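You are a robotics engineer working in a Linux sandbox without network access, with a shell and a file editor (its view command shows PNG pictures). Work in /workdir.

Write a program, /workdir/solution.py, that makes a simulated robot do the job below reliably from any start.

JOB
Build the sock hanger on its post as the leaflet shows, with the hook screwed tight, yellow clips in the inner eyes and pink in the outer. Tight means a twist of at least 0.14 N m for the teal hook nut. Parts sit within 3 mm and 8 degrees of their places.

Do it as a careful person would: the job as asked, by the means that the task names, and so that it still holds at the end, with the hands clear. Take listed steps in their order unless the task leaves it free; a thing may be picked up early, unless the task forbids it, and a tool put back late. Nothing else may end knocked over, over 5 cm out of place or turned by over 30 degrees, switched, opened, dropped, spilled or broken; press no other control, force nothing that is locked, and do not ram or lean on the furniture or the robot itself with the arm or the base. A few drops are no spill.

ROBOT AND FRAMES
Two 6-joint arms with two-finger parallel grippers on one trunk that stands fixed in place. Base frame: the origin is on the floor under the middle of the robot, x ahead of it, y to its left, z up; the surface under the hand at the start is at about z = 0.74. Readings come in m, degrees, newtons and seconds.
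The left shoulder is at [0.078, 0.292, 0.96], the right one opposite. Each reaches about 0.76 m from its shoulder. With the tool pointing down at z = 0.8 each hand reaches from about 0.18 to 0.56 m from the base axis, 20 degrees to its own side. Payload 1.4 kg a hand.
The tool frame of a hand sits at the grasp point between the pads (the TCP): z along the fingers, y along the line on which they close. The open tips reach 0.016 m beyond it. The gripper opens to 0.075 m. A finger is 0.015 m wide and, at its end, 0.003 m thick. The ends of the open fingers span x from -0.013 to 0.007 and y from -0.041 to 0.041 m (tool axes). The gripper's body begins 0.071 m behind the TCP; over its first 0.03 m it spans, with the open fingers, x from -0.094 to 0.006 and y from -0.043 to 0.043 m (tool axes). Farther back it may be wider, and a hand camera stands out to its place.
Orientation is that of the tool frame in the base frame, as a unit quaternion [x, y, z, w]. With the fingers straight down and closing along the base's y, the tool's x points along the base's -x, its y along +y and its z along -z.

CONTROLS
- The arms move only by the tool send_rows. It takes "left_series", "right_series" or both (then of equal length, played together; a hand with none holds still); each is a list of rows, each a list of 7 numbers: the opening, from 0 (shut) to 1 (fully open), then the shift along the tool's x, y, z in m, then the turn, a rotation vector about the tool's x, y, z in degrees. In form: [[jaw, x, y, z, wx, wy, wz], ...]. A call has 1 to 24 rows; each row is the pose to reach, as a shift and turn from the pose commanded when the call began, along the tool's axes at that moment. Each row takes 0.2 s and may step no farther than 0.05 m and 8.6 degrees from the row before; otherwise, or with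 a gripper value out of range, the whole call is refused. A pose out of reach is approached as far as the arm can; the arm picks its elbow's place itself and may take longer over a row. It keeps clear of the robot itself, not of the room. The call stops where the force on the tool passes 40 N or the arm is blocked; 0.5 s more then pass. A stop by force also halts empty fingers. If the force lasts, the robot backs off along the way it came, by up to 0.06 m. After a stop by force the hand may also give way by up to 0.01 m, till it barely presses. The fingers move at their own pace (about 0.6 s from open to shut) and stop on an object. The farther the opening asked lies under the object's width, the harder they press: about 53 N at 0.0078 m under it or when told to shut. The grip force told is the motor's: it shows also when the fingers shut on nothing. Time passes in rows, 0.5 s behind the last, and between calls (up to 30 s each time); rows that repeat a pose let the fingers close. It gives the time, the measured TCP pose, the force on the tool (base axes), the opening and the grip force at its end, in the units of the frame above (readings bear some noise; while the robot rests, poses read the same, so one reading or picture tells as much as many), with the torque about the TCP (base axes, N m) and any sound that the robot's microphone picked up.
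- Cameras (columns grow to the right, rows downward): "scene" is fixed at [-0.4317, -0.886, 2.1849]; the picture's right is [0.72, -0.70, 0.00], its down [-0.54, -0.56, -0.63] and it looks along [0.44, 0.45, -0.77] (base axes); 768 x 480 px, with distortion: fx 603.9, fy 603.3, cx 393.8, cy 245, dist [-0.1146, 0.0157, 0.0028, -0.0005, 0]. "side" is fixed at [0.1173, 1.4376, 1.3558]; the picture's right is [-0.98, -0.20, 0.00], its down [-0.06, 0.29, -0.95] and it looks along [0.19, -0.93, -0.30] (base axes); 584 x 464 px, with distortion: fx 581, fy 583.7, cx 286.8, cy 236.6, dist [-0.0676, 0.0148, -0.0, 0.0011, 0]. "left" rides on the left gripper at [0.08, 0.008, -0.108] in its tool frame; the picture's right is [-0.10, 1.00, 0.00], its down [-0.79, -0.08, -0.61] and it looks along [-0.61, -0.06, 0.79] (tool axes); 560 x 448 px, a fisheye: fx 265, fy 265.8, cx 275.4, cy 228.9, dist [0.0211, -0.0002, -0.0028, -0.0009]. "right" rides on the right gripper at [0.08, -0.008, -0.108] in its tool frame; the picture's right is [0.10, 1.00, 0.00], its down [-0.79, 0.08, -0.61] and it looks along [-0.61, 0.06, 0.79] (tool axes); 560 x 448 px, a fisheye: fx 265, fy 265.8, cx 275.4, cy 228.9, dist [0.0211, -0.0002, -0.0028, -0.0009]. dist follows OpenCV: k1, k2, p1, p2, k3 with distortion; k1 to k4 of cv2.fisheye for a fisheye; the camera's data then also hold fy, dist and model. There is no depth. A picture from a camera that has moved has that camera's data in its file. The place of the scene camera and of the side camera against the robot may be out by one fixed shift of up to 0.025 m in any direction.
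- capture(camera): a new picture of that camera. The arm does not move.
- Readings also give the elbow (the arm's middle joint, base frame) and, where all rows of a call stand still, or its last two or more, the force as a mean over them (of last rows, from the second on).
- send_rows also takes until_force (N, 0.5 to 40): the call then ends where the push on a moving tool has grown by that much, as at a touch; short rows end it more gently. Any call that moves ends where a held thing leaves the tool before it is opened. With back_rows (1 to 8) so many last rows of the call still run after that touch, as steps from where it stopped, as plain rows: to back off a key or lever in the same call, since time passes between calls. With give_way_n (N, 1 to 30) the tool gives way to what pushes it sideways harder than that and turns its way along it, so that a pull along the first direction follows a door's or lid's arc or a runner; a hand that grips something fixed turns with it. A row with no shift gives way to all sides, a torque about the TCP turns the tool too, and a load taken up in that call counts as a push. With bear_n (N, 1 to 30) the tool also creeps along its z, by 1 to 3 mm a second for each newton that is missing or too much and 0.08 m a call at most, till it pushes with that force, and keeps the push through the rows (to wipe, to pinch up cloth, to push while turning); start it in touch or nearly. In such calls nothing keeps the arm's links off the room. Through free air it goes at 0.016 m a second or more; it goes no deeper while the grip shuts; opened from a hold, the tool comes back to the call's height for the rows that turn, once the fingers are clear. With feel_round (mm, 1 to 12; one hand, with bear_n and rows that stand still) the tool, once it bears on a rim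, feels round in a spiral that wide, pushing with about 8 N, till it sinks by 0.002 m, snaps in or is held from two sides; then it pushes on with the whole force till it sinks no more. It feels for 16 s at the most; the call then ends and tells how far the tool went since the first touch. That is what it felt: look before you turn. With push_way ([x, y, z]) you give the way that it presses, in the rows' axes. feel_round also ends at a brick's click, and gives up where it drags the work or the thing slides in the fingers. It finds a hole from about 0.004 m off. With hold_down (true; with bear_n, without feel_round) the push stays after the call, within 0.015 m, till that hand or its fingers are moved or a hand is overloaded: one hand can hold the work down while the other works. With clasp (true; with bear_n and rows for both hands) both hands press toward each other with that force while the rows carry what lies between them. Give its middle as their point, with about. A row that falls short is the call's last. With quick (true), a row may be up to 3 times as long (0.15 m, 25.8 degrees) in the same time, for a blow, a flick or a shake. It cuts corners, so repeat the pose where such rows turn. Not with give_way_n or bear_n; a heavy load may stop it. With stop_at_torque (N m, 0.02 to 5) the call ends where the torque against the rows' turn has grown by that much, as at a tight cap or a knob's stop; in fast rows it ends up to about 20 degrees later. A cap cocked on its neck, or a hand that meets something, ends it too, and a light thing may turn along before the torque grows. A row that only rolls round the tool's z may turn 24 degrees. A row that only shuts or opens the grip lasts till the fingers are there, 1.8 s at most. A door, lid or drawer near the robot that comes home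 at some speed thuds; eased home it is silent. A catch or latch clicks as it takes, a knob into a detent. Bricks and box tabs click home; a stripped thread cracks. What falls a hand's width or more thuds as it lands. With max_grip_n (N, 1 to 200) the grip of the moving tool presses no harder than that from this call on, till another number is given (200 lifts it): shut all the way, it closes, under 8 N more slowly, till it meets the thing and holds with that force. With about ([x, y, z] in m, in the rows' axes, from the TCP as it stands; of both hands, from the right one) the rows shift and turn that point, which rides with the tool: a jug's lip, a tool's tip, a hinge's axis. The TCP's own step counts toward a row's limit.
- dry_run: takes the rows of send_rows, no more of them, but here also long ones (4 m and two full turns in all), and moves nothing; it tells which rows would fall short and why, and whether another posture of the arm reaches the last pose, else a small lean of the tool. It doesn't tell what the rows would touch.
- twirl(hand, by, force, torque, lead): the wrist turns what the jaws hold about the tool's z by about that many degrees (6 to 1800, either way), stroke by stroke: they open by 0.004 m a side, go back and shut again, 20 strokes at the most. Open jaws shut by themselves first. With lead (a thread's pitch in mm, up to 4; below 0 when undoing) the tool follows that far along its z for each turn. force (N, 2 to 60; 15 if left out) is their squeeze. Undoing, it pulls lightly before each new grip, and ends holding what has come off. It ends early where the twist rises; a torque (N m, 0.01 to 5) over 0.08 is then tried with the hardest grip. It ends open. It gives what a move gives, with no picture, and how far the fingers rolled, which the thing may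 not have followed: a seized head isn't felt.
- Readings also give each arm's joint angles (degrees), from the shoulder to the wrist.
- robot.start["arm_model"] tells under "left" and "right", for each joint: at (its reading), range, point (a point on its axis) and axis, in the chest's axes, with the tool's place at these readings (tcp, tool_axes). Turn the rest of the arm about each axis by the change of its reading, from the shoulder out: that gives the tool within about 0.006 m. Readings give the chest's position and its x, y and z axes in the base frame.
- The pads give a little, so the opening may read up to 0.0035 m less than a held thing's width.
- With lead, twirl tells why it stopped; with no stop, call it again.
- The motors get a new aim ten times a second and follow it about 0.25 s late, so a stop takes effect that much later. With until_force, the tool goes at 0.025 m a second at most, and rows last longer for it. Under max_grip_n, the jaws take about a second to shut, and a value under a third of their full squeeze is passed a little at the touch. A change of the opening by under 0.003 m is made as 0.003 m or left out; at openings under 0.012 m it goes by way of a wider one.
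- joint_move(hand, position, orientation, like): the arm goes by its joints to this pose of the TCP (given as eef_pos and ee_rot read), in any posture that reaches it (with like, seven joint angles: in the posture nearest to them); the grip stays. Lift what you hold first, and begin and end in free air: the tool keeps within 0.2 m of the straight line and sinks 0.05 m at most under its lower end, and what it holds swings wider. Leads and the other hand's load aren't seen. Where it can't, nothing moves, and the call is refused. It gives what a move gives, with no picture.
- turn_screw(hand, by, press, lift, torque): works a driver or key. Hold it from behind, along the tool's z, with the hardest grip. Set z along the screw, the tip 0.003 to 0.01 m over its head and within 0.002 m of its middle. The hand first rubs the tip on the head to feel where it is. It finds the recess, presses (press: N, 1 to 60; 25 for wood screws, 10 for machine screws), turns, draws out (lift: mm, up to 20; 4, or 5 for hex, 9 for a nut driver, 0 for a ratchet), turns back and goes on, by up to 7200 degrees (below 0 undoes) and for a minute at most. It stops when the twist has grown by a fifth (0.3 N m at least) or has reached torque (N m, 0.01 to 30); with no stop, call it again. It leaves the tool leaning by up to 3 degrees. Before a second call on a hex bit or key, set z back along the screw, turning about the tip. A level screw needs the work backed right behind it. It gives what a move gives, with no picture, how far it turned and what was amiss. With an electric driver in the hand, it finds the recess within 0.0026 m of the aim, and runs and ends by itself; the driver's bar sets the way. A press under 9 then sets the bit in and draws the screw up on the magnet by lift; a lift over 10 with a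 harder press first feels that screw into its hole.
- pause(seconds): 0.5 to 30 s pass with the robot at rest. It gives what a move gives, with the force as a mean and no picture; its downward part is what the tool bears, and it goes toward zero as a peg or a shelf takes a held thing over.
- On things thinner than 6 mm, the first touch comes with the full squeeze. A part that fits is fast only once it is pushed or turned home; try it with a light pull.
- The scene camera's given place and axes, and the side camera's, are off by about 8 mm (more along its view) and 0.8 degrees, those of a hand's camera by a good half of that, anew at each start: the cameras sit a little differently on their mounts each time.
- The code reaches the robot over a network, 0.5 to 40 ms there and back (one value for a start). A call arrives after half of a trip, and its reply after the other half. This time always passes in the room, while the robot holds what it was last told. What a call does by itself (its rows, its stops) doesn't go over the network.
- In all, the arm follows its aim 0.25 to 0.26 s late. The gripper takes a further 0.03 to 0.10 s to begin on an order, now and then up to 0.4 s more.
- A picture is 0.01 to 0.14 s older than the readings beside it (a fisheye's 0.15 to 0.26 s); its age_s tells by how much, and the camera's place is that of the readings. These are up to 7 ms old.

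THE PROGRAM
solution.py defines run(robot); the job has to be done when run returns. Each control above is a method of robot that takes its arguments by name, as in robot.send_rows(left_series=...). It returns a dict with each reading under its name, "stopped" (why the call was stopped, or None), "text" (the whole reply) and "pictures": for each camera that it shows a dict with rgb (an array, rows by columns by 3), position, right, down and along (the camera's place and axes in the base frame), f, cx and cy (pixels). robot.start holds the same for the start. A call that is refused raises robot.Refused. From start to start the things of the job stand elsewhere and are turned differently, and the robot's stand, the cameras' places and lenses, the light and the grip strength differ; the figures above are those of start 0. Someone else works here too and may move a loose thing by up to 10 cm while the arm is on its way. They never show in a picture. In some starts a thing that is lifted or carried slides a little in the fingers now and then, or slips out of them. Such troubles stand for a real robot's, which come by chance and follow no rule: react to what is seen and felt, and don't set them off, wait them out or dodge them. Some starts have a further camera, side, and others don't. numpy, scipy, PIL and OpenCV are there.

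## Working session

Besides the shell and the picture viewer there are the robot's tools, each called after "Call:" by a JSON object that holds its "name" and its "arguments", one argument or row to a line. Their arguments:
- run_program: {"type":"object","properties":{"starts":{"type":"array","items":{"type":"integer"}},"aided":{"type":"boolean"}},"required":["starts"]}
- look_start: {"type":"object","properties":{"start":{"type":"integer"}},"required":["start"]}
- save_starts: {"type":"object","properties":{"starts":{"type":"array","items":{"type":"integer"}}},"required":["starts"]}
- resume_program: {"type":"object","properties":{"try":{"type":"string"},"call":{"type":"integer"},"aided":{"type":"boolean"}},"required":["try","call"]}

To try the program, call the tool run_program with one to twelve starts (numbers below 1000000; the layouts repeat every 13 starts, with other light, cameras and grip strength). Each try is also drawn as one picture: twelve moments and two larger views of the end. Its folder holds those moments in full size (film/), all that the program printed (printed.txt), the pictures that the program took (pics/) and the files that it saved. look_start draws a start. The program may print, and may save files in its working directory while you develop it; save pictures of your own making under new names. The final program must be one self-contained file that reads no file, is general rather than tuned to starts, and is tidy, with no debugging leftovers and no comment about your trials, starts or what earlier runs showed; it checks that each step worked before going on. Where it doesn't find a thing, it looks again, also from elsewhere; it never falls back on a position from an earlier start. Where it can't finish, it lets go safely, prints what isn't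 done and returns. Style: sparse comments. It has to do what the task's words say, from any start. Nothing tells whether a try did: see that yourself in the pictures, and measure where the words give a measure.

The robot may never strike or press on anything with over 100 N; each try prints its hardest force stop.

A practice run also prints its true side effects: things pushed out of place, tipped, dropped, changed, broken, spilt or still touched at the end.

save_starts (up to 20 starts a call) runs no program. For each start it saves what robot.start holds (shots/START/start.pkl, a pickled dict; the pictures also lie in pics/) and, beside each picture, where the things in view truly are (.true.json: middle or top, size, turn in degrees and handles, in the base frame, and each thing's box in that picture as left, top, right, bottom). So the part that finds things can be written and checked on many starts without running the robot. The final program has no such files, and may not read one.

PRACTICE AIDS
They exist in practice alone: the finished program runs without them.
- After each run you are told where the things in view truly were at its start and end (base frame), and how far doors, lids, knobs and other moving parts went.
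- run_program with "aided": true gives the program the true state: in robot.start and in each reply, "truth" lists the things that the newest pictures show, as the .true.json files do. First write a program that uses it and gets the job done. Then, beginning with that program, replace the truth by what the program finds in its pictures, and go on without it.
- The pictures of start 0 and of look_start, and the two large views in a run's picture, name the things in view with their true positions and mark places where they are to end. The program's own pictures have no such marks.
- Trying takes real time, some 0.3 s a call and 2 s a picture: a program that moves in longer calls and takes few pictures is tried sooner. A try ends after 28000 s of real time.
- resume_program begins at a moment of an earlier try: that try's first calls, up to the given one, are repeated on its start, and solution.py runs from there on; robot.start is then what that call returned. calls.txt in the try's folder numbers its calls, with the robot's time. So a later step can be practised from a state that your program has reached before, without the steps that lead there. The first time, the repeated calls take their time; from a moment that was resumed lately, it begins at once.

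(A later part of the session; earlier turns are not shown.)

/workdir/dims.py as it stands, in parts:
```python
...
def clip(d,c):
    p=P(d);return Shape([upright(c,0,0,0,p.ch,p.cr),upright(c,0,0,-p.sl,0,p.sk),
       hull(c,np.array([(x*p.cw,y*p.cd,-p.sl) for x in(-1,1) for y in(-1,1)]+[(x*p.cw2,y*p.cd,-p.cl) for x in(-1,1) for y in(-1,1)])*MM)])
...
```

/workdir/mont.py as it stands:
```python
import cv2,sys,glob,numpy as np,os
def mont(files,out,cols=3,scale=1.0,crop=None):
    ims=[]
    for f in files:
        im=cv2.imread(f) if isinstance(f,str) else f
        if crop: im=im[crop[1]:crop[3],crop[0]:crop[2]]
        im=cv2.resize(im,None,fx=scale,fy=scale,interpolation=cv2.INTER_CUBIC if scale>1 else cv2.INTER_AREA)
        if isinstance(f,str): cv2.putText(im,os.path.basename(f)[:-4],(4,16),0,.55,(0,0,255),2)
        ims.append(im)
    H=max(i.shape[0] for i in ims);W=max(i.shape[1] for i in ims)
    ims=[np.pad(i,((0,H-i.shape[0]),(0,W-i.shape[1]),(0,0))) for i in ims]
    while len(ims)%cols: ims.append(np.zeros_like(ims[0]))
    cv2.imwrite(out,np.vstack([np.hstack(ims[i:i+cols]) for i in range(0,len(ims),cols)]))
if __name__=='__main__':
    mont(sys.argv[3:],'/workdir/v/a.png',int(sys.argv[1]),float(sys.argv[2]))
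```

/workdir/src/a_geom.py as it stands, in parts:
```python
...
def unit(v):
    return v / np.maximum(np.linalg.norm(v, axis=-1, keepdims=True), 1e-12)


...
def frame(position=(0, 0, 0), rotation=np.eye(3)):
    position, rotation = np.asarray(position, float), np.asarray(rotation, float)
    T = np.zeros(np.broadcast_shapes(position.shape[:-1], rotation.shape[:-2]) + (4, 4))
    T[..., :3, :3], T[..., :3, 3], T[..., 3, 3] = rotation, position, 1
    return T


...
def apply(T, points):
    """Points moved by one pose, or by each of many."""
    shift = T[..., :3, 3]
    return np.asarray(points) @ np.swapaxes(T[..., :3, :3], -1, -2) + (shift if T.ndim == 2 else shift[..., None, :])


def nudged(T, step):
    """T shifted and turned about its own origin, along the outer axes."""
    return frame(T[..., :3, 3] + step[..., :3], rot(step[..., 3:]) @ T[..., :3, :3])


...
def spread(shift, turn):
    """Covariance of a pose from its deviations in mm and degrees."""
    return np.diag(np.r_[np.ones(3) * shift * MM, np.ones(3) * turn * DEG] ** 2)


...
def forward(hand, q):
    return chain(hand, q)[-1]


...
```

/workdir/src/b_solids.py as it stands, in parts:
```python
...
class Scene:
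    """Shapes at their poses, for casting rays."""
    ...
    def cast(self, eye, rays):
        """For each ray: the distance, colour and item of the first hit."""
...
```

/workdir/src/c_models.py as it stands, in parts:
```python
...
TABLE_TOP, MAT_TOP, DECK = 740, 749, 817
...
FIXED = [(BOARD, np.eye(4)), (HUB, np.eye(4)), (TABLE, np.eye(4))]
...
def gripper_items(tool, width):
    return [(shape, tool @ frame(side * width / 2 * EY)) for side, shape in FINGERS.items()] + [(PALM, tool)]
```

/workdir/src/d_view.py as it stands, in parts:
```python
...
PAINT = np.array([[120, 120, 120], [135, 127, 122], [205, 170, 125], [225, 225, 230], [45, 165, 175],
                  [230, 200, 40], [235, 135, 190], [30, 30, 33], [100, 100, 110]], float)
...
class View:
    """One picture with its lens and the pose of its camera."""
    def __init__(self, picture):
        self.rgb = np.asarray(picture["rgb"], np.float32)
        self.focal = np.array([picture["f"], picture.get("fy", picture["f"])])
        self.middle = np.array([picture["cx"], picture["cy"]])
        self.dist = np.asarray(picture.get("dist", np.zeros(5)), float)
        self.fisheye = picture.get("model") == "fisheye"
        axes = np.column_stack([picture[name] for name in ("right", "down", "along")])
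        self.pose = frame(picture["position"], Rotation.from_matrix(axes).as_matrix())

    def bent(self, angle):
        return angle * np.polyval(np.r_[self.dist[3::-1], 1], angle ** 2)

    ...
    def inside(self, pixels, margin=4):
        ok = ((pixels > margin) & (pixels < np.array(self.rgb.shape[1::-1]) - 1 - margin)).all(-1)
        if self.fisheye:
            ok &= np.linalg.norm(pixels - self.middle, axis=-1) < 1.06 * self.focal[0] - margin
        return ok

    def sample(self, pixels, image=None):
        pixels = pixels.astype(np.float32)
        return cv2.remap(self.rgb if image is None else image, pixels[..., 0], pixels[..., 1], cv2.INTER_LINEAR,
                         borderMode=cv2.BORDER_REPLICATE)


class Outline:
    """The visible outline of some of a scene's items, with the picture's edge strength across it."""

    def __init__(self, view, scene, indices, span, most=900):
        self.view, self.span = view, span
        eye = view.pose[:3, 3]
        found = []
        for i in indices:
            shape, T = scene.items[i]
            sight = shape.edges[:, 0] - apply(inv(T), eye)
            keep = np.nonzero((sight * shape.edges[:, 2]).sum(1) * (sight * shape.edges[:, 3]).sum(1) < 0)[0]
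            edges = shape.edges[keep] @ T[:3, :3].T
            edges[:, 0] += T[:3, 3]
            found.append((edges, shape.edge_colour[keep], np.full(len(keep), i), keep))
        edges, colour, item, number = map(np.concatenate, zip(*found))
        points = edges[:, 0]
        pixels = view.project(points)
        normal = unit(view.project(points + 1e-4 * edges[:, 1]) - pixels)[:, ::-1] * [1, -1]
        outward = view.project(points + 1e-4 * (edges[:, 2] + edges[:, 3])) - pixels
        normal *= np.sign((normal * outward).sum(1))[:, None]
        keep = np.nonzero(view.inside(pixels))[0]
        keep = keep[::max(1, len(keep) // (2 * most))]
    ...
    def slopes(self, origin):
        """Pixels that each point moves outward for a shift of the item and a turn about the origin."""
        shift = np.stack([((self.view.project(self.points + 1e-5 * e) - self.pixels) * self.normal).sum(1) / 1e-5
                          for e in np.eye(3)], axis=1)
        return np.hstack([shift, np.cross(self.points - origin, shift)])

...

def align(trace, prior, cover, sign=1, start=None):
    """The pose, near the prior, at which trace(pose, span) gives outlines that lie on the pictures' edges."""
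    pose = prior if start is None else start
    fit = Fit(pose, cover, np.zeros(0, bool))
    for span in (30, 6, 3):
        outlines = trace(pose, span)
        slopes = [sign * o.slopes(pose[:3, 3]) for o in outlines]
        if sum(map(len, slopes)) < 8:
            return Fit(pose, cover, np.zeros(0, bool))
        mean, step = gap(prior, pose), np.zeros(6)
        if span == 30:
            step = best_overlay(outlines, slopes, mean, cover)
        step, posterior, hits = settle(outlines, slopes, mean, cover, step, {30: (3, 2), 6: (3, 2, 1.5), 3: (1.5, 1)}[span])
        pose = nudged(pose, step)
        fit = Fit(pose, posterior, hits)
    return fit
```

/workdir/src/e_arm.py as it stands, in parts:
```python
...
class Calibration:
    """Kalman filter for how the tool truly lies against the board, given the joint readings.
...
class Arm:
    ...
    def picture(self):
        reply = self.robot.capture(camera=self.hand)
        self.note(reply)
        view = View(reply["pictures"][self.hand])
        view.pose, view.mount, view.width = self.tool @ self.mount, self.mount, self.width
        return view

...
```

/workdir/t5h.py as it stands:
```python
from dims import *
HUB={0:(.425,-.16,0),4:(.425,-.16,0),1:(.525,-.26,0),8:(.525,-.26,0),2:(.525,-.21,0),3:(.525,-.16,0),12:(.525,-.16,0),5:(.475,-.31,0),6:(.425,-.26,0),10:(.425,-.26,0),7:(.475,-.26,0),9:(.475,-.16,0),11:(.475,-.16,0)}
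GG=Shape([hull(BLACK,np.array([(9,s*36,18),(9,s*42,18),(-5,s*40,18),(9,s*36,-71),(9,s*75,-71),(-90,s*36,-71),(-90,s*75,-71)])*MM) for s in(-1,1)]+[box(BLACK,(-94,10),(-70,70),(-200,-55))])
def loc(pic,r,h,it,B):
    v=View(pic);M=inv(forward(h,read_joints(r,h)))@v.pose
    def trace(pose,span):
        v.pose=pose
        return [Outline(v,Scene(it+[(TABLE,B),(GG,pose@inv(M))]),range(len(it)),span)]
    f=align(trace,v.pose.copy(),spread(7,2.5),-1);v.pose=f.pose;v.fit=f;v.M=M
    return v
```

```bash
cd /workdir; python3 - <<'E'
s=open('src/d_view.py').read()
s=s.replace('''def align(trace, prior, cover, sign=1, start=None):''','''def align(trace, prior, cover, sign=1, start=None, spans=(30, 6, 3)):''')
s=s.replace("    for span in (30, 6, 3):\n","    for span in spans:\n")
s=s.replace('''        if span == 30:
''','''        if span > 8:
''')
s=s.replace("{30: (3, 2), 6: (3, 2, 1.5), 3: (1.5, 1)}[span])","{6: (3, 2, 1.5), 3: (1.5, 1)}.get(span, (3, 2)))")
s=s.replace('''    def sample(self, pixels, image=None):
        pixels = pixels.astype(np.float32)
        return cv2.remap(self.rgb if image is None else image, pixels[..., 0], pixels[..., 1], cv2.INTER_LINEAR,
                         borderMode=cv2.BORDER_REPLICATE)
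''','''    def sample(self, pixels, image=None):
        pixels = pixels.astype(np.float32)
        return cv2.remap(self.rgb if image is None else image, pixels[..., 0], pixels[..., 1], cv2.INTER_LINEAR,
                         borderMode=cv2.BORDER_REPLICATE)

    @property
    def tool(self):
        return self.pose @ inv(self.mount)

    def render(self, items, step=3):
        """Distance, colour and item that each pixel should show, with the gripper in view."""
        height, width = self.rgb.shape[:2]
        pixels = np.stack(np.meshgrid(np.arange(0, width, step), np.arange(0, height, step)), -1) + (step - 1) / 2
        maps = Scene(items + gripper_items(self.tool, self.width)).cast(self.pose[:3, 3], self.rays(pixels.reshape(-1, 2)))
        maps[0][~self.inside(pixels, 1).ravel()] = 0
        return [m.reshape(pixels.shape[:2]).repeat(step, 0).repeat(step, 1)[:height, :width] for m in maps]

    def mask(self, colour):
        r, g, b = np.moveaxis(cv2.GaussianBlur(self.rgb, (0, 0), 0.7) / self.white, -1, 0)
        if colour == TEAL:
            return (g - r > 0.3 * g + 5) & (b - r > 0.25 * b + 5) & (b < 1.5 * g)
        if colour == PINK:
            return (r - g > 0.2 * r + 5) & (b - g > 0.1 * g + 3)
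        if colour == YELLOW:
            return (g - b > 0.42 * g + 6) & (g - b > 2.6 * (r - g)) & (r > 0.85 * g)
        return (np.minimum(r, b) > 0.88 * np.maximum(r, b)) & (g > 1.35 * self.grey)
''')
s=s.replace('''        self.pose = frame(picture["position"], Rotation.from_matrix(axes).as_matrix())
''','''        self.pose = frame(picture["position"], Rotation.from_matrix(axes).as_matrix())
        self.mount, self.width = np.eye(4), 0.0
        self.white, self.grey = np.ones(3, np.float32), 130.0
''')
s+='''

def anneal(score, poses, schedule, rng, kept=40, tries=900):
    """Improves poses by trying ever smaller steps from the best ones; the best come first."""
    for shift, turn, blur in schedule:
        values = score(poses, blur)
        best = np.argsort(-values)[:kept]
        parents, values = poses[best], values[best]
        steps = rng.normal(size=(tries, 6)) * rng.uniform(0.3, 1.2, (tries, 1)) * np.sqrt(np.diag(spread(shift, turn)))
        poses = np.concatenate([parents, nudged(parents[rng.integers(len(parents), size=tries)], steps)])
    return parents, values
'''
open('src/d_view.py','w').write(s)
E
cat > src/f_world.py <<'E'
from e_arm import *


# ---------------------------------------------------------------- where things are

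def floor_spots(xs, ys):
    """Points of the fixed things, as seen from far above, and their colours."""
    eye = 10 * EZ
    rays = unit(np.array([(x, y, MAT_TOP) for x in xs for y in ys]) * MM - eye)
    depth, colour, _ = Scene(FIXED).cast(eye, rays)
    return eye + rays * depth[:, None], colour


def find_mount(views):
    """The camera's pose on the hand, from the outline of the fingers at several openings."""
    def trace(pose, span):
        for view in views:
            view.pose = pose
        return [Outline(view, Scene(gripper_items(np.eye(4), view.width)), [0, 1], span) for view in views]

    return align(trace, views[0].mount, spread(3.5, 0.25), -1, spans=(30, 6, 3, 3))


def find_board(view, cover, rng):
    """Camera poses from which the grey mat lies in the wood as the picture shows it."""
    spots, colour = floor_spots(np.arange(-205, 180, 30), np.arange(-450, 451, 30))
    wood = (colour == WOOD).astype(float)
    warmth = np.clip((view.rgb[..., 0] - view.rgb[..., 2]) / (view.rgb.sum(-1) + 30), -0.02, 0.2)
    shown = (view.render([])[0] > 0.3).astype(np.float32)

    def score(poses, blur):
        pixels = view.pixels(apply(inv(poses), spots))
        weight = view.sample(pixels, shown) * view.inside(pixels) + 1e-6
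        pair = [v - np.average(v, axis=1, weights=weight)[:, None]
                for v in (view.sample(pixels, cv2.GaussianBlur(warmth, (0, 0), blur)), wood + 0 * weight)]
        sums = [(weight * pair[i] * pair[j]).sum(1) for i, j in ((0, 1), (0, 0), (1, 1))]
        return sums[0] / np.sqrt(sums[1] * sums[2] + 1e-9) * weight.mean(1) ** 0.4

    poses = nudged(view.pose, rng.multivariate_normal(np.zeros(6), cover, 3000))
    return anneal(score, poses, [(20, 2, 6), (12, 1.5, 5), (8, 1, 4), (5, 0.7, 3), (3, 0.4, 2)], rng, tries=600)[0]
E
cat > t12.py <<'E'
import sys; sys.path.insert(0,'/workdir/src')
from f_world import *
import pickle,glob,time
from t5h import HUB as HUBS
from mont import mont
np.set_printoptions(precision=2,suppress=True,linewidth=170)
class R: pass
rng=np.random.default_rng(0);ims=[];cols=[]
for f in sorted(glob.glob('shots/*/start.pkl')):
    s=int(f.split('/')[1]);r=R();r.start=pickle.load(open(f,'rb'))
    for h in HANDS:
        t=time.time();a=Arm(r,h);a.calibration=c=Calibration(h,frame([.48,-.2,0]));c.cover[:6,:6]=spread((70,90,8),(1,1,5))
        v=View(r.start['pictures'][h]);v.mount=a.mount;v.width=a.width;v.mount=a.mount=find_mount([v]).pose;v.pose=a.tool@a.mount
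        H=c.slopes(a.q,a.way,v.pose[:3,3]);S=H@c.cover@H.T;P=v.pose
        best=find_board(v,S,rng)[0]
        def trace(pose,span):
            v.pose=pose;return [Outline(v,Scene(FIXED+gripper_items(v.tool,v.width)),[0,1],span)]
        fit=align(trace,best,spread(12,2.5),-1);v.pose=fit.pose
        e=gap(frame(HUBS[s%13])@v.tool,forward(h,a.q))/np.r_[[MM]*3,[DEG]*3]
        if fit.share<.68 or abs(e[:3]).max()>25: print(s,h,'%.2f'%fit.share,fit.count,e,gap(fit.pose,best)/np.r_[[MM]*3,[DEG]*3],'%.1f'%(time.time()-t))
        if fit.share>.6:
            col=v.render(FIXED)[1];m=np.median(v.rgb[col==GREY],0);cols.append(m);v.white=(m/PAINT[GREY]/(m/PAINT[GREY]).mean()).astype(np.float32);v.grey=m.mean()
            im=v.rgb.copy()*.6
            for k,cc in ((TEAL,(0,0,255)),(PINK,(255,0,0)),(YELLOW,(0,255,0)),(WHITE,(255,255,255))): im[v.mask(k)]=cc
            if h=='right': ims.append(im[:300,:,::-1].astype(np.uint8))
print(np.mean(cols,0),np.std(cols,0),len(cols),time.time()-t)
mont(ims[:15],'v/a.png',3,1)
E
python3 t12.py
```

```text
0 left 0.16 84 [-90.85 301.42 -14.72   0.74   8.53  -5.32] [ 0.11 11.87 -4.02  1.05 -1.93 -0.2 ] 0.4
0 right 0.13 17 [-145.76 -152.9    23.09  -16.06    1.95   18.68] [ 14.01 -10.16  10.98  -3.51  -4.73   5.01] 0.4
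1 left 0.34 74 [403.98 -80.34  43.32  -8.86 -15.37   0.68] [11.59 -0.93  5.45 -1.1  -4.15  1.04] 0.3
1 right 0.19 126 [ -59.36 -230.21   16.16    0.16   -6.84   -6.61] [10.25  6.7   3.65  4.09 -2.99  0.07] 0.4
10 left 0.19 83 [-197.29  266.5    18.59    3.77    6.91   -2.11] [-12.9    4.82  -0.03  -0.59  -0.4   -0.37] 0.3
10 right 0.21 167 [ -18.12 -223.64  -16.85    1.51   -4.56    2.23] [-0.98 25.43  7.19  2.09  1.02 -0.73] 0.3
100 left 0.23 167 [ 18.57 -98.74  27.29  -4.46   5.69  -3.19] [  7.49 -25.97 -13.49  -4.81   0.73   0.64] 0.4
100 right 0.18 59 [165.75  -7.7   56.38  -0.55  -5.79  -0.6 ] [-5.02  4.24  3.78  1.57 -0.41 -0.43] 0.3
1002 left 0.17 61 [-118.28   38.11    4.      1.85    3.32   -5.35] [ 11.39 -13.34   2.78  -0.1    1.11   0.25] 0.4
1002 right 0.26 120 [345.   -24.37  19.07  -3.04  -0.36  -3.08] [ 6.04  1.95  4.44 -0.12  0.51 -0.01] 0.3
11 left 0.17 76 [-152.75  312.54  -13.49    0.93    0.36   -0.12] [-11.59  -0.88   0.05   0.05   1.08   2.08] 0.3
11 right 0.28 81 [-191.09  -35.89   11.04   10.13    6.81    5.23] [12.4  -2.    7.56  1.15 -4.18  0.04] 0.4
12 left 0.32 79 [335.7  146.68  -0.32   1.38  -4.44   1.05] [ 13.54  -2.96 -37.78   5.74  -1.41   1.49] 0.3
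12 right 0.19 111 [254.52 -10.36  53.73   7.97 -14.05   2.45] [-14.03   4.06  18.39   5.7   -0.54   2.66] 0.3
13 left 0.17 95 [-137.67  397.05   -2.85    2.7     2.21   -4.32] [-3.88 -1.05 -3.77 -0.86 -0.36  0.24] 0.3
13 right 0.22 107 [ -93.07 -238.18  -17.1    -1.8    -4.2   -10.57] [-20.81   6.51   5.98  -1.28   0.55  -1.32] 0.4
15 left 0.18 67 [325.13 -70.47  24.18  -2.65  -3.43   0.4 ] [-6.48  9.98  9.97  0.05 -1.37  0.47] 0.3
15 right 0.23 118 [308.93  -1.5    4.83   1.19  -7.24   4.13] [-3.07 -0.88  5.8   1.46 -0.96  0.46] 0.3
2 left 0.21 105 [299.46   1.8   24.8   -1.93  -7.26  -0.11] [-5.53  0.73 19.99  0.41 -1.65 -0.12] 0.3
2 right 0.25 131 [314.35  44.39  51.34  -5.96  -2.95   1.78] [  0.02 -16.     4.08  -0.54  -0.51  -1.07] 0.3
28 left 0.18 89 [265.78 127.76  22.88  -1.31 -12.73  -0.36] [ 6.16  3.56  1.93  1.69 -1.82 -0.16] 0.3
28 right 0.09 36 [342.83  -7.54  13.04   8.65  -4.85  -6.23] [10.12 -0.83 -1.14  0.91 -0.22  2.43] 0.3
3 left 0.44 96 [285.06 227.68  -8.2   -1.66 -10.46   2.59] [-0.94  1.85  6.32  2.87 -0.53  0.9 ] 0.3
3 right 0.18 131 [283.46  87.45  23.47   2.1    1.94   2.05] [-16.58   0.93  -2.43   1.81   4.32   0.  ] 0.3
4 left 0.14 59 [-150.28  272.09   26.92   10.05    1.59   -2.92] [11.71 -0.34 -2.54  1.13  0.27 -0.14] 0.3
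41 left 0.24 67 [-89.74  63.87   1.97   0.74   4.98 -10.5 ] [ 6.18 -3.84 -2.7   0.27 -0.27 -0.55] 0.4
41 right 0.25 167 [  30.19 -201.05   -0.45   -2.95    5.41    2.5 ] [-7.73 10.46  0.45  3.87  0.6  -0.88] 0.4
5 left 0.26 86 [-195.39   49.18  -29.51   -3.63    7.56   -6.96] [ 6.92  7.44  0.35  3.03 -1.18  0.31] 0.4
5 right 0.23 151 [  -7.   -204.77  -29.89   -2.62   -5.06    0.5 ] [ 1.74 -4.72 -0.85  5.29  1.05  0.64] 0.4
5000 left 0.29 136 [297.94 -16.21  21.5    3.62  -9.95  -1.68] [15.77 -0.27  5.11  1.44 -0.92 -0.48] 0.3
5000 right 0.19 105 [304.34  21.61   9.87   1.31  -8.06   2.58] [ 2.85 -2.93 -2.34 -0.51 -0.72 -1.06] 0.4
6 right 0.21 170 [ -14.59 -257.05  -22.91    6.8    -5.83   -0.94] [ 0.17 -0.86 10.06  5.74 -0.92  1.68] 0.4
7 left 0.20 119 [ 304.83 -135.8   -12.15   -4.13   -0.05   -2.52] [-4.94 -6.39  2.52 -1.9   2.87 -3.11] 0.4
7 right 0.23 175 [   1.77 -210.54    4.41    3.      1.3    -0.44] [ 2.59 25.15 -9.97  2.7  -1.14  0.11] 0.4
77777 left 0.23 126 [-125.2   211.72   18.61    3.02   -2.09   -5.78] [-2.29 -1.96 11.55  3.05 -3.91 -2.  ] 0.4
77777 right 0.13 19 [-63.62 -95.97 -30.95  -3.95  14.08  21.76] [-2.91  4.58  2.32  0.6   0.32  4.65] 0.4
8 left 0.22 112 [277.57 -15.13  28.2    1.03 -12.89  -3.11] [ 8.76  0.83 -3.24  2.35 -1.75  0.23] 0.4
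8 right 0.19 89 [286.13 -61.11  23.12  -3.56 -10.     0.91] [-12.27  -9.38   9.22   0.74  -1.89   0.67] 0.4
9 left 0.18 129 [-67.03  64.99  10.86 -16.71 -11.2  -10.06] [ 12.3  -19.51  -3.43  -3.62  -1.06  -4.42] 0.4
9 right 0.19 158 [  11.34 -245.5    38.92    3.27    2.42    0.08] [ 4.79 19.97 -4.11  3.56 -1.07  2.28] 0.4
[126. 121. 112.] [4. 5. 0.] 2 0.35892319679260254
```

View /workdir/v/a.png

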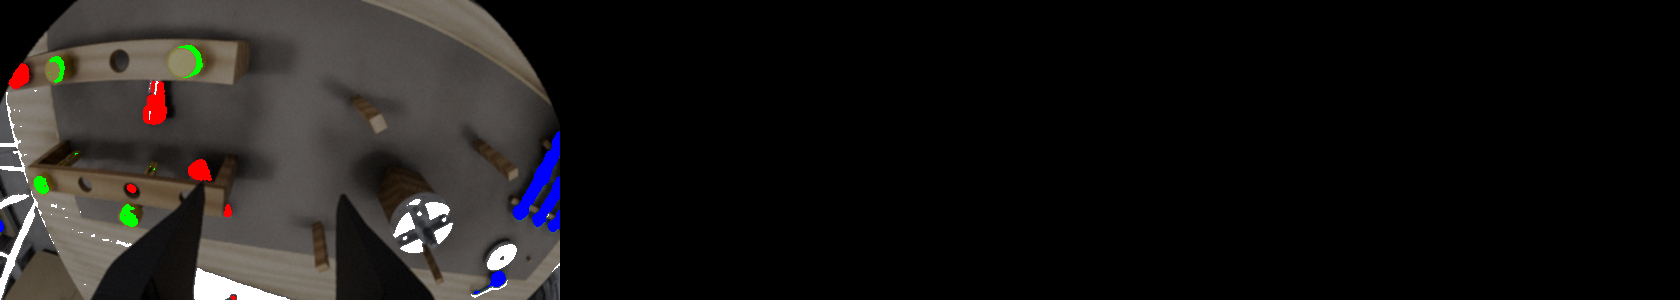

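```bash
cd /workdir; python3 - <<'E'
import sys; sys.path.insert(0,'/workdir/src')
from f_world import *
import pickle
from mont import mont
ims=[]
for s,h in ((1,'left'),(7,'right'),(12,'right')):
    v=View(pickle.load(open(f'shots/{s}/start.pkl','rb'))['pictures'][h]);r=v.rgb
    ims+=[r[...,::-1].astype(np.uint8),np.clip((r[...,0]-r[...,2])/(r.sum(-1)+30)*1000,0,255).astype(np.uint8)[...,None].repeat(3,2),np.clip((r[...,0]+r[...,1]-2*r[...,2])*2,0,255).astype(np.uint8)[...,None].repeat(3,2)]
mont(ims,'v/a.png',3,.7)
E
```

```text
(no output)
```

View /workdir/v/a.png

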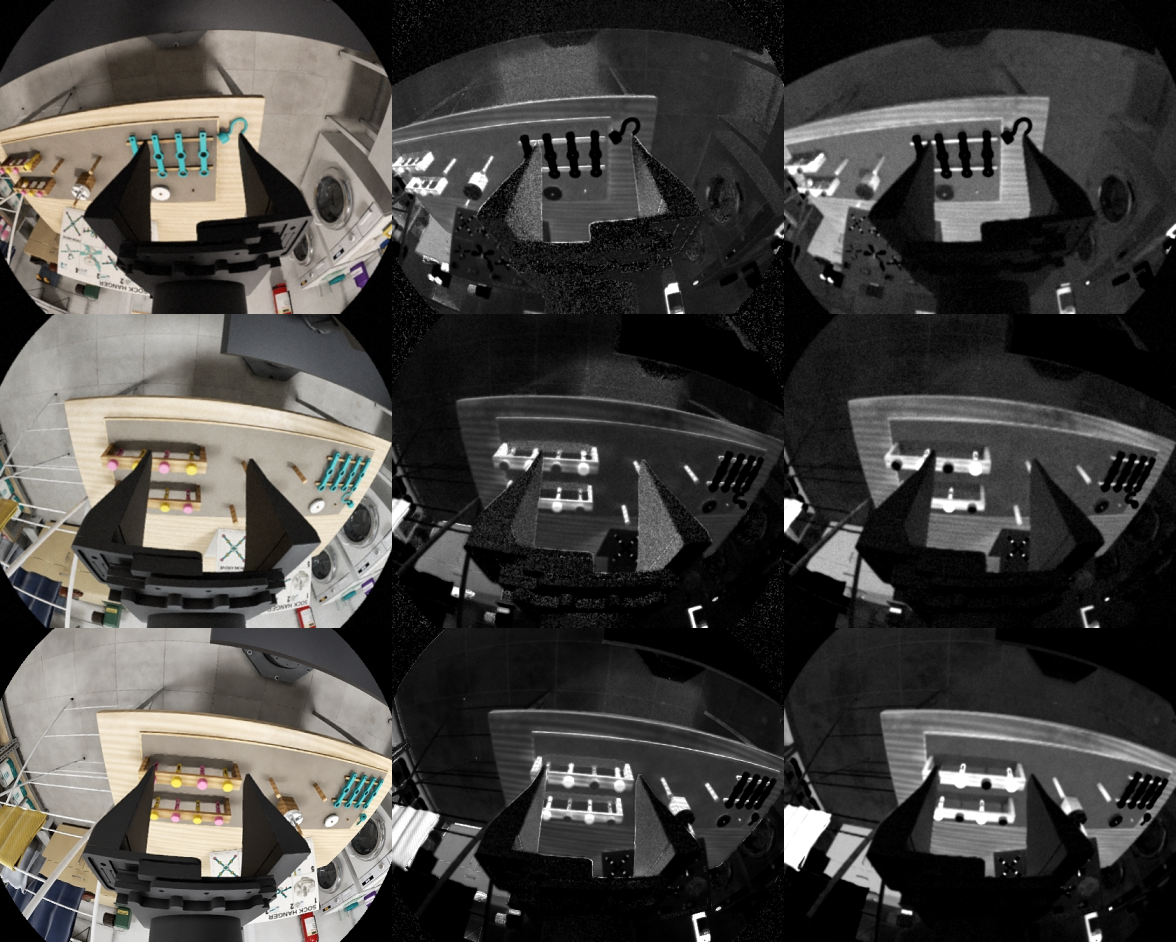

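```bash
cd /workdir; python3 - <<'E'
s=open('src/f_world.py').read()
a=s.index('def find_board');
s=s[:a]+'''def find_board(view, cover, rng):
    """Camera poses from which floor, table and mat lie as the picture shows them."""
    spots, colour = floor_spots(np.arange(-295, 180, 30), np.arange(-570, 571, 30))
    spots, colour = np.nan_to_num(spots), colour
    expected = [np.select([colour == WOOD, colour == ROOM], [1, floor], mat) for floor, mat in ((0, 0.4), (0.3, 0))]
    images = [np.clip(view.rgb @ np.float32([1, 1, -2]), 0, 110), view.rgb[..., 0]]
    shown = (view.render([])[0] > 0.3).astype(np.float32)

    def score(poses, blur):
        pixels = view.pixels(apply(inv(poses), spots))
        weight = view.sample(pixels, shown) * view.inside(pixels) + 1e-6
        total = 0
        for image, model in zip(images, expected):
            pair = [view.sample(pixels, cv2.GaussianBlur(image, (0, 0), blur)), model + 0 * weight]
            pair = [v - np.average(v, axis=1, weights=weight)[:, None] for v in pair]
            sums = [(weight * pair[i] * pair[j]).sum(1) for i, j in ((0, 1), (0, 0), (1, 1))]
            total = total + sums[0] / np.sqrt(sums[1] * sums[2] + 1e-9)
        return total * weight.mean(1) ** 0.3

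    poses = nudged(view.pose, rng.multivariate_normal(np.zeros(6), cover, 3000))
    return anneal(score, poses, [(25, 2, 6), (15, 1.5, 5), (10, 1, 4), (6, 0.7, 3), (4, 0.4, 2)], rng, tries=600)[0]
'''
s=s.replace("    spots, colour = np.nan_to_num(spots), colour\n","").replace("rays * depth[:, None], colour","rays * np.where(colour == ROOM, -(eye[2] - TABLE_TOP * MM) / rays[:, 2], depth)[:, None], colour")
open('src/f_world.py','w').write(s)
s=open('src/d_view.py').read()
s=s.replace("(g - b > 2.6 * (r - g))","(g - b > 2.2 * (r - g))").replace("g - b > 0.42 * g + 6","g - b > 0.3 * g + 6")
open('src/d_view.py','w').write(s)
E
python3 t12.py
```

```text
1 right 0.56 337 [  1.44   5.59 -13.12  -2.26  -2.04  -2.48] [ 14.59 -51.34 -15.22   3.42   0.2    0.38] 0.6
1002 right 0.67 419 [-5.95 -1.1  -0.83 -2.67 -1.46 -3.08] [  2.89 -65.23  15.11   3.29   2.77   0.1 ] 0.6
12 right 0.64 468 [-0.8  -0.3  -0.72 -1.31 -1.6  -0.99] [ -5.1  -15.01  10.25   0.08  -0.53   0.64] 0.5
15 right 0.35 215 [  2.29 109.65 -16.1   -3.27  -1.38   2.31] [ 14.94   4.75 -36.29   4.18  -0.64   0.22] 0.5
28 right 0.68 396 [-1.39  0.59 -0.82 -1.66 -0.21  3.12] [  8.29 -51.78   8.84   2.46   1.02  -0.09] 0.6
3 right 0.68 355 [  5.47  12.98 -12.77   3.43   2.38   2.89] [ 18.97 -61.55 -13.1    3.97   0.8    0.14] 0.6
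5 left 0.65 353 [17.24 -3.9  24.07  0.5   3.08  5.95] [-60.84   0.45  -9.74   4.01  -7.54   1.54] 0.5
77777 right 0.25 104 [-1.01 82.87  4.03 -6.49 -2.33 -7.56] [ 13.58  -6.62 -24.74   1.69   1.8   -3.08] 0.5
[147.77 138.54 123.62] [18.44 17.88 17.88] 39 0.6595284938812256
```

View /workdir/v/a.png

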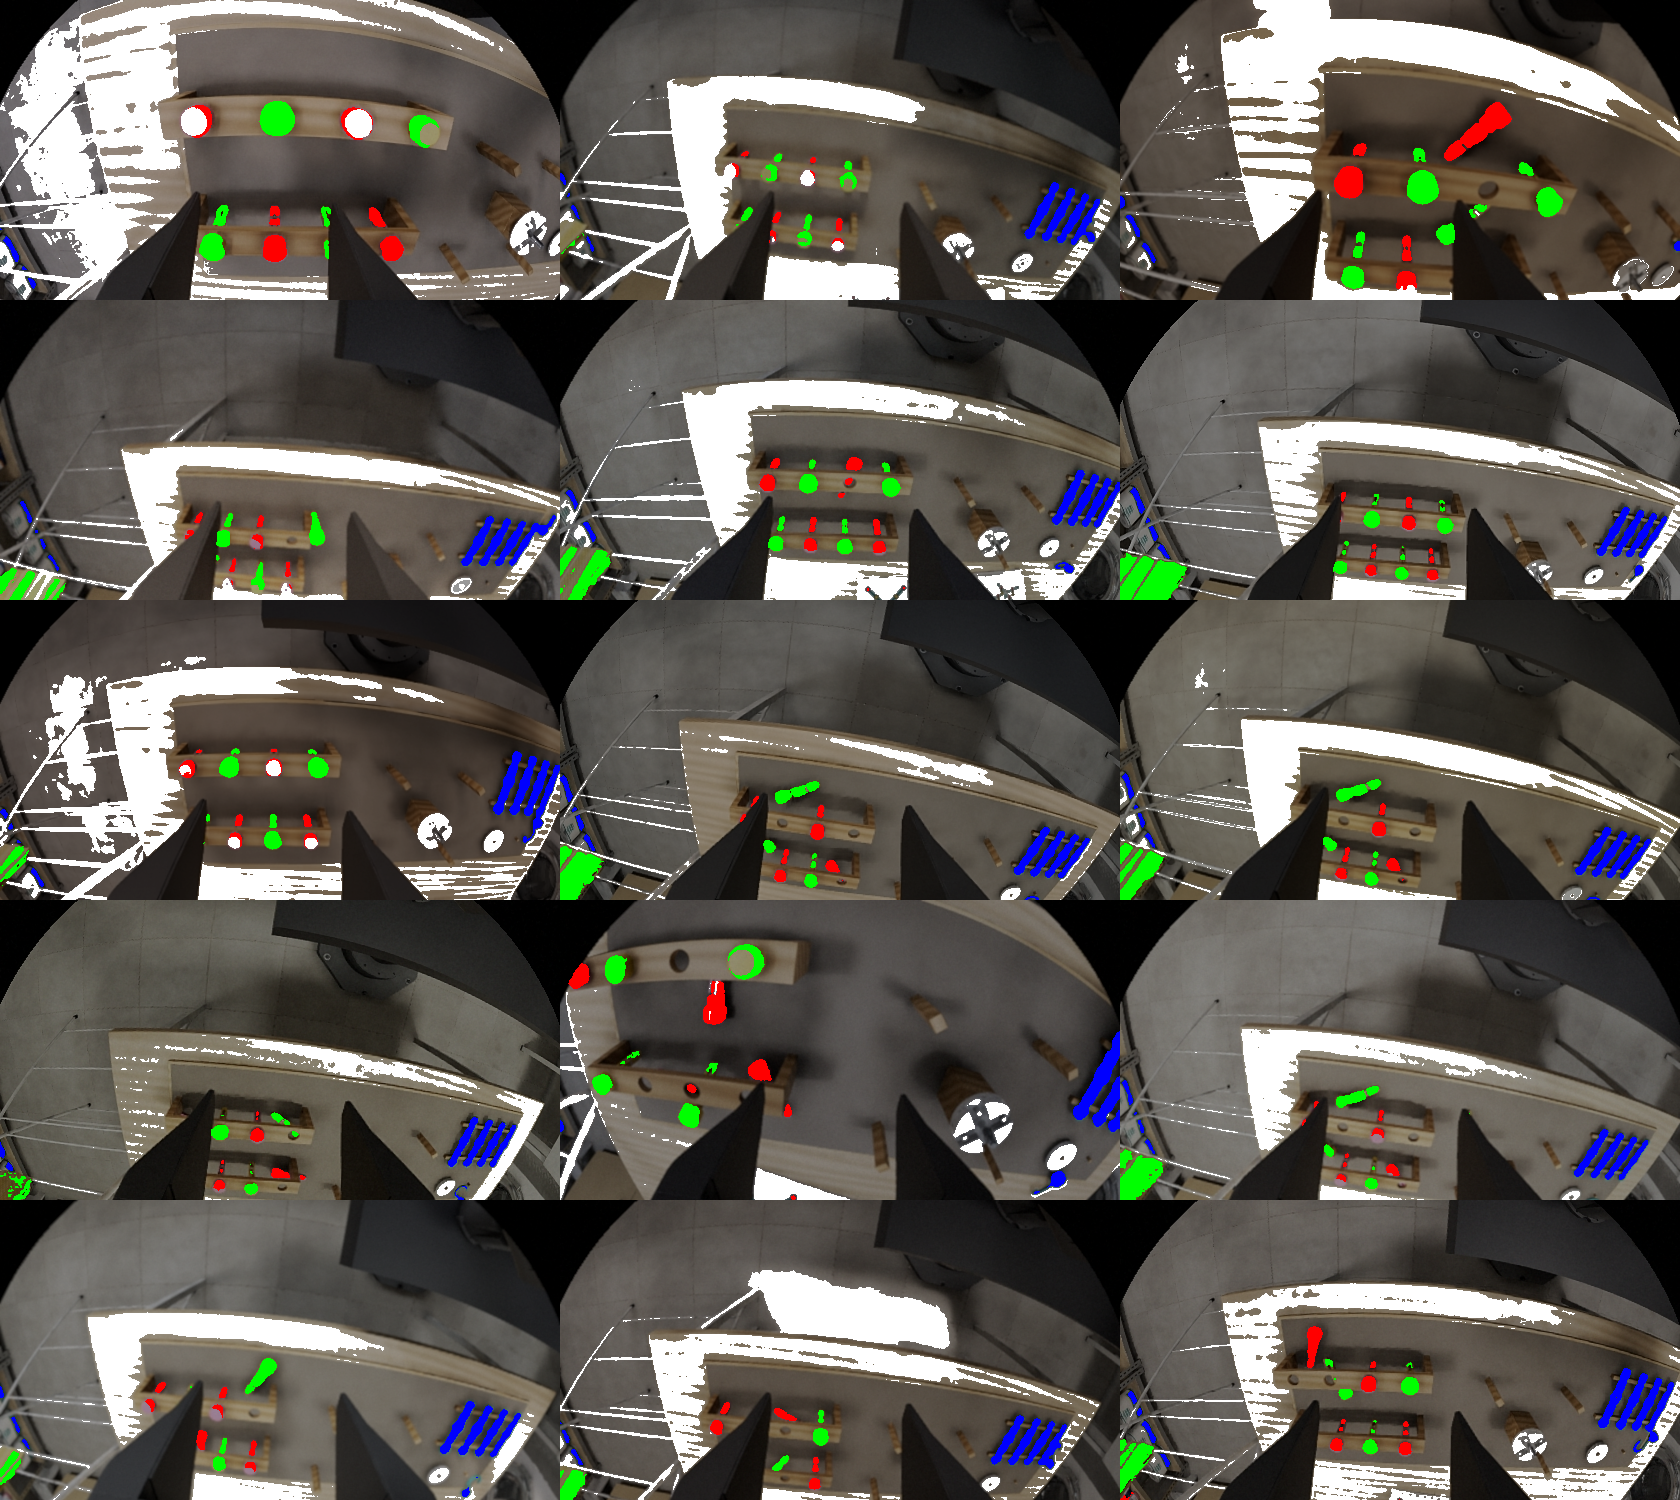

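```bash
cd /workdir; ls pics | head -30; ls runs/008_start7/film; python3 - <<'E'
import pickle,cv2,numpy as np
from mont import mont
ims=[]
for s in (12,9):
    L=pickle.load(open(f'runs/006_start{s}/log.pkl','rb'));l=[l for l in L if l['tag']=='leaflet'][0]
    ims.append(cv2.rotate(l['pics']['right']['rgb'][80:240,80:440,::-1].copy(),cv2.ROTATE_180))
mont(ims,'v/a.png',1,4)
E
```

```text
00_0s.png
01_16s.png
02_32s.png
03_48s.png
04_66s.png
05_81s.png
06_91s.png
07_107s.png
08_126s.png
09_149s.png
10_178s.png
11_207s.png
```

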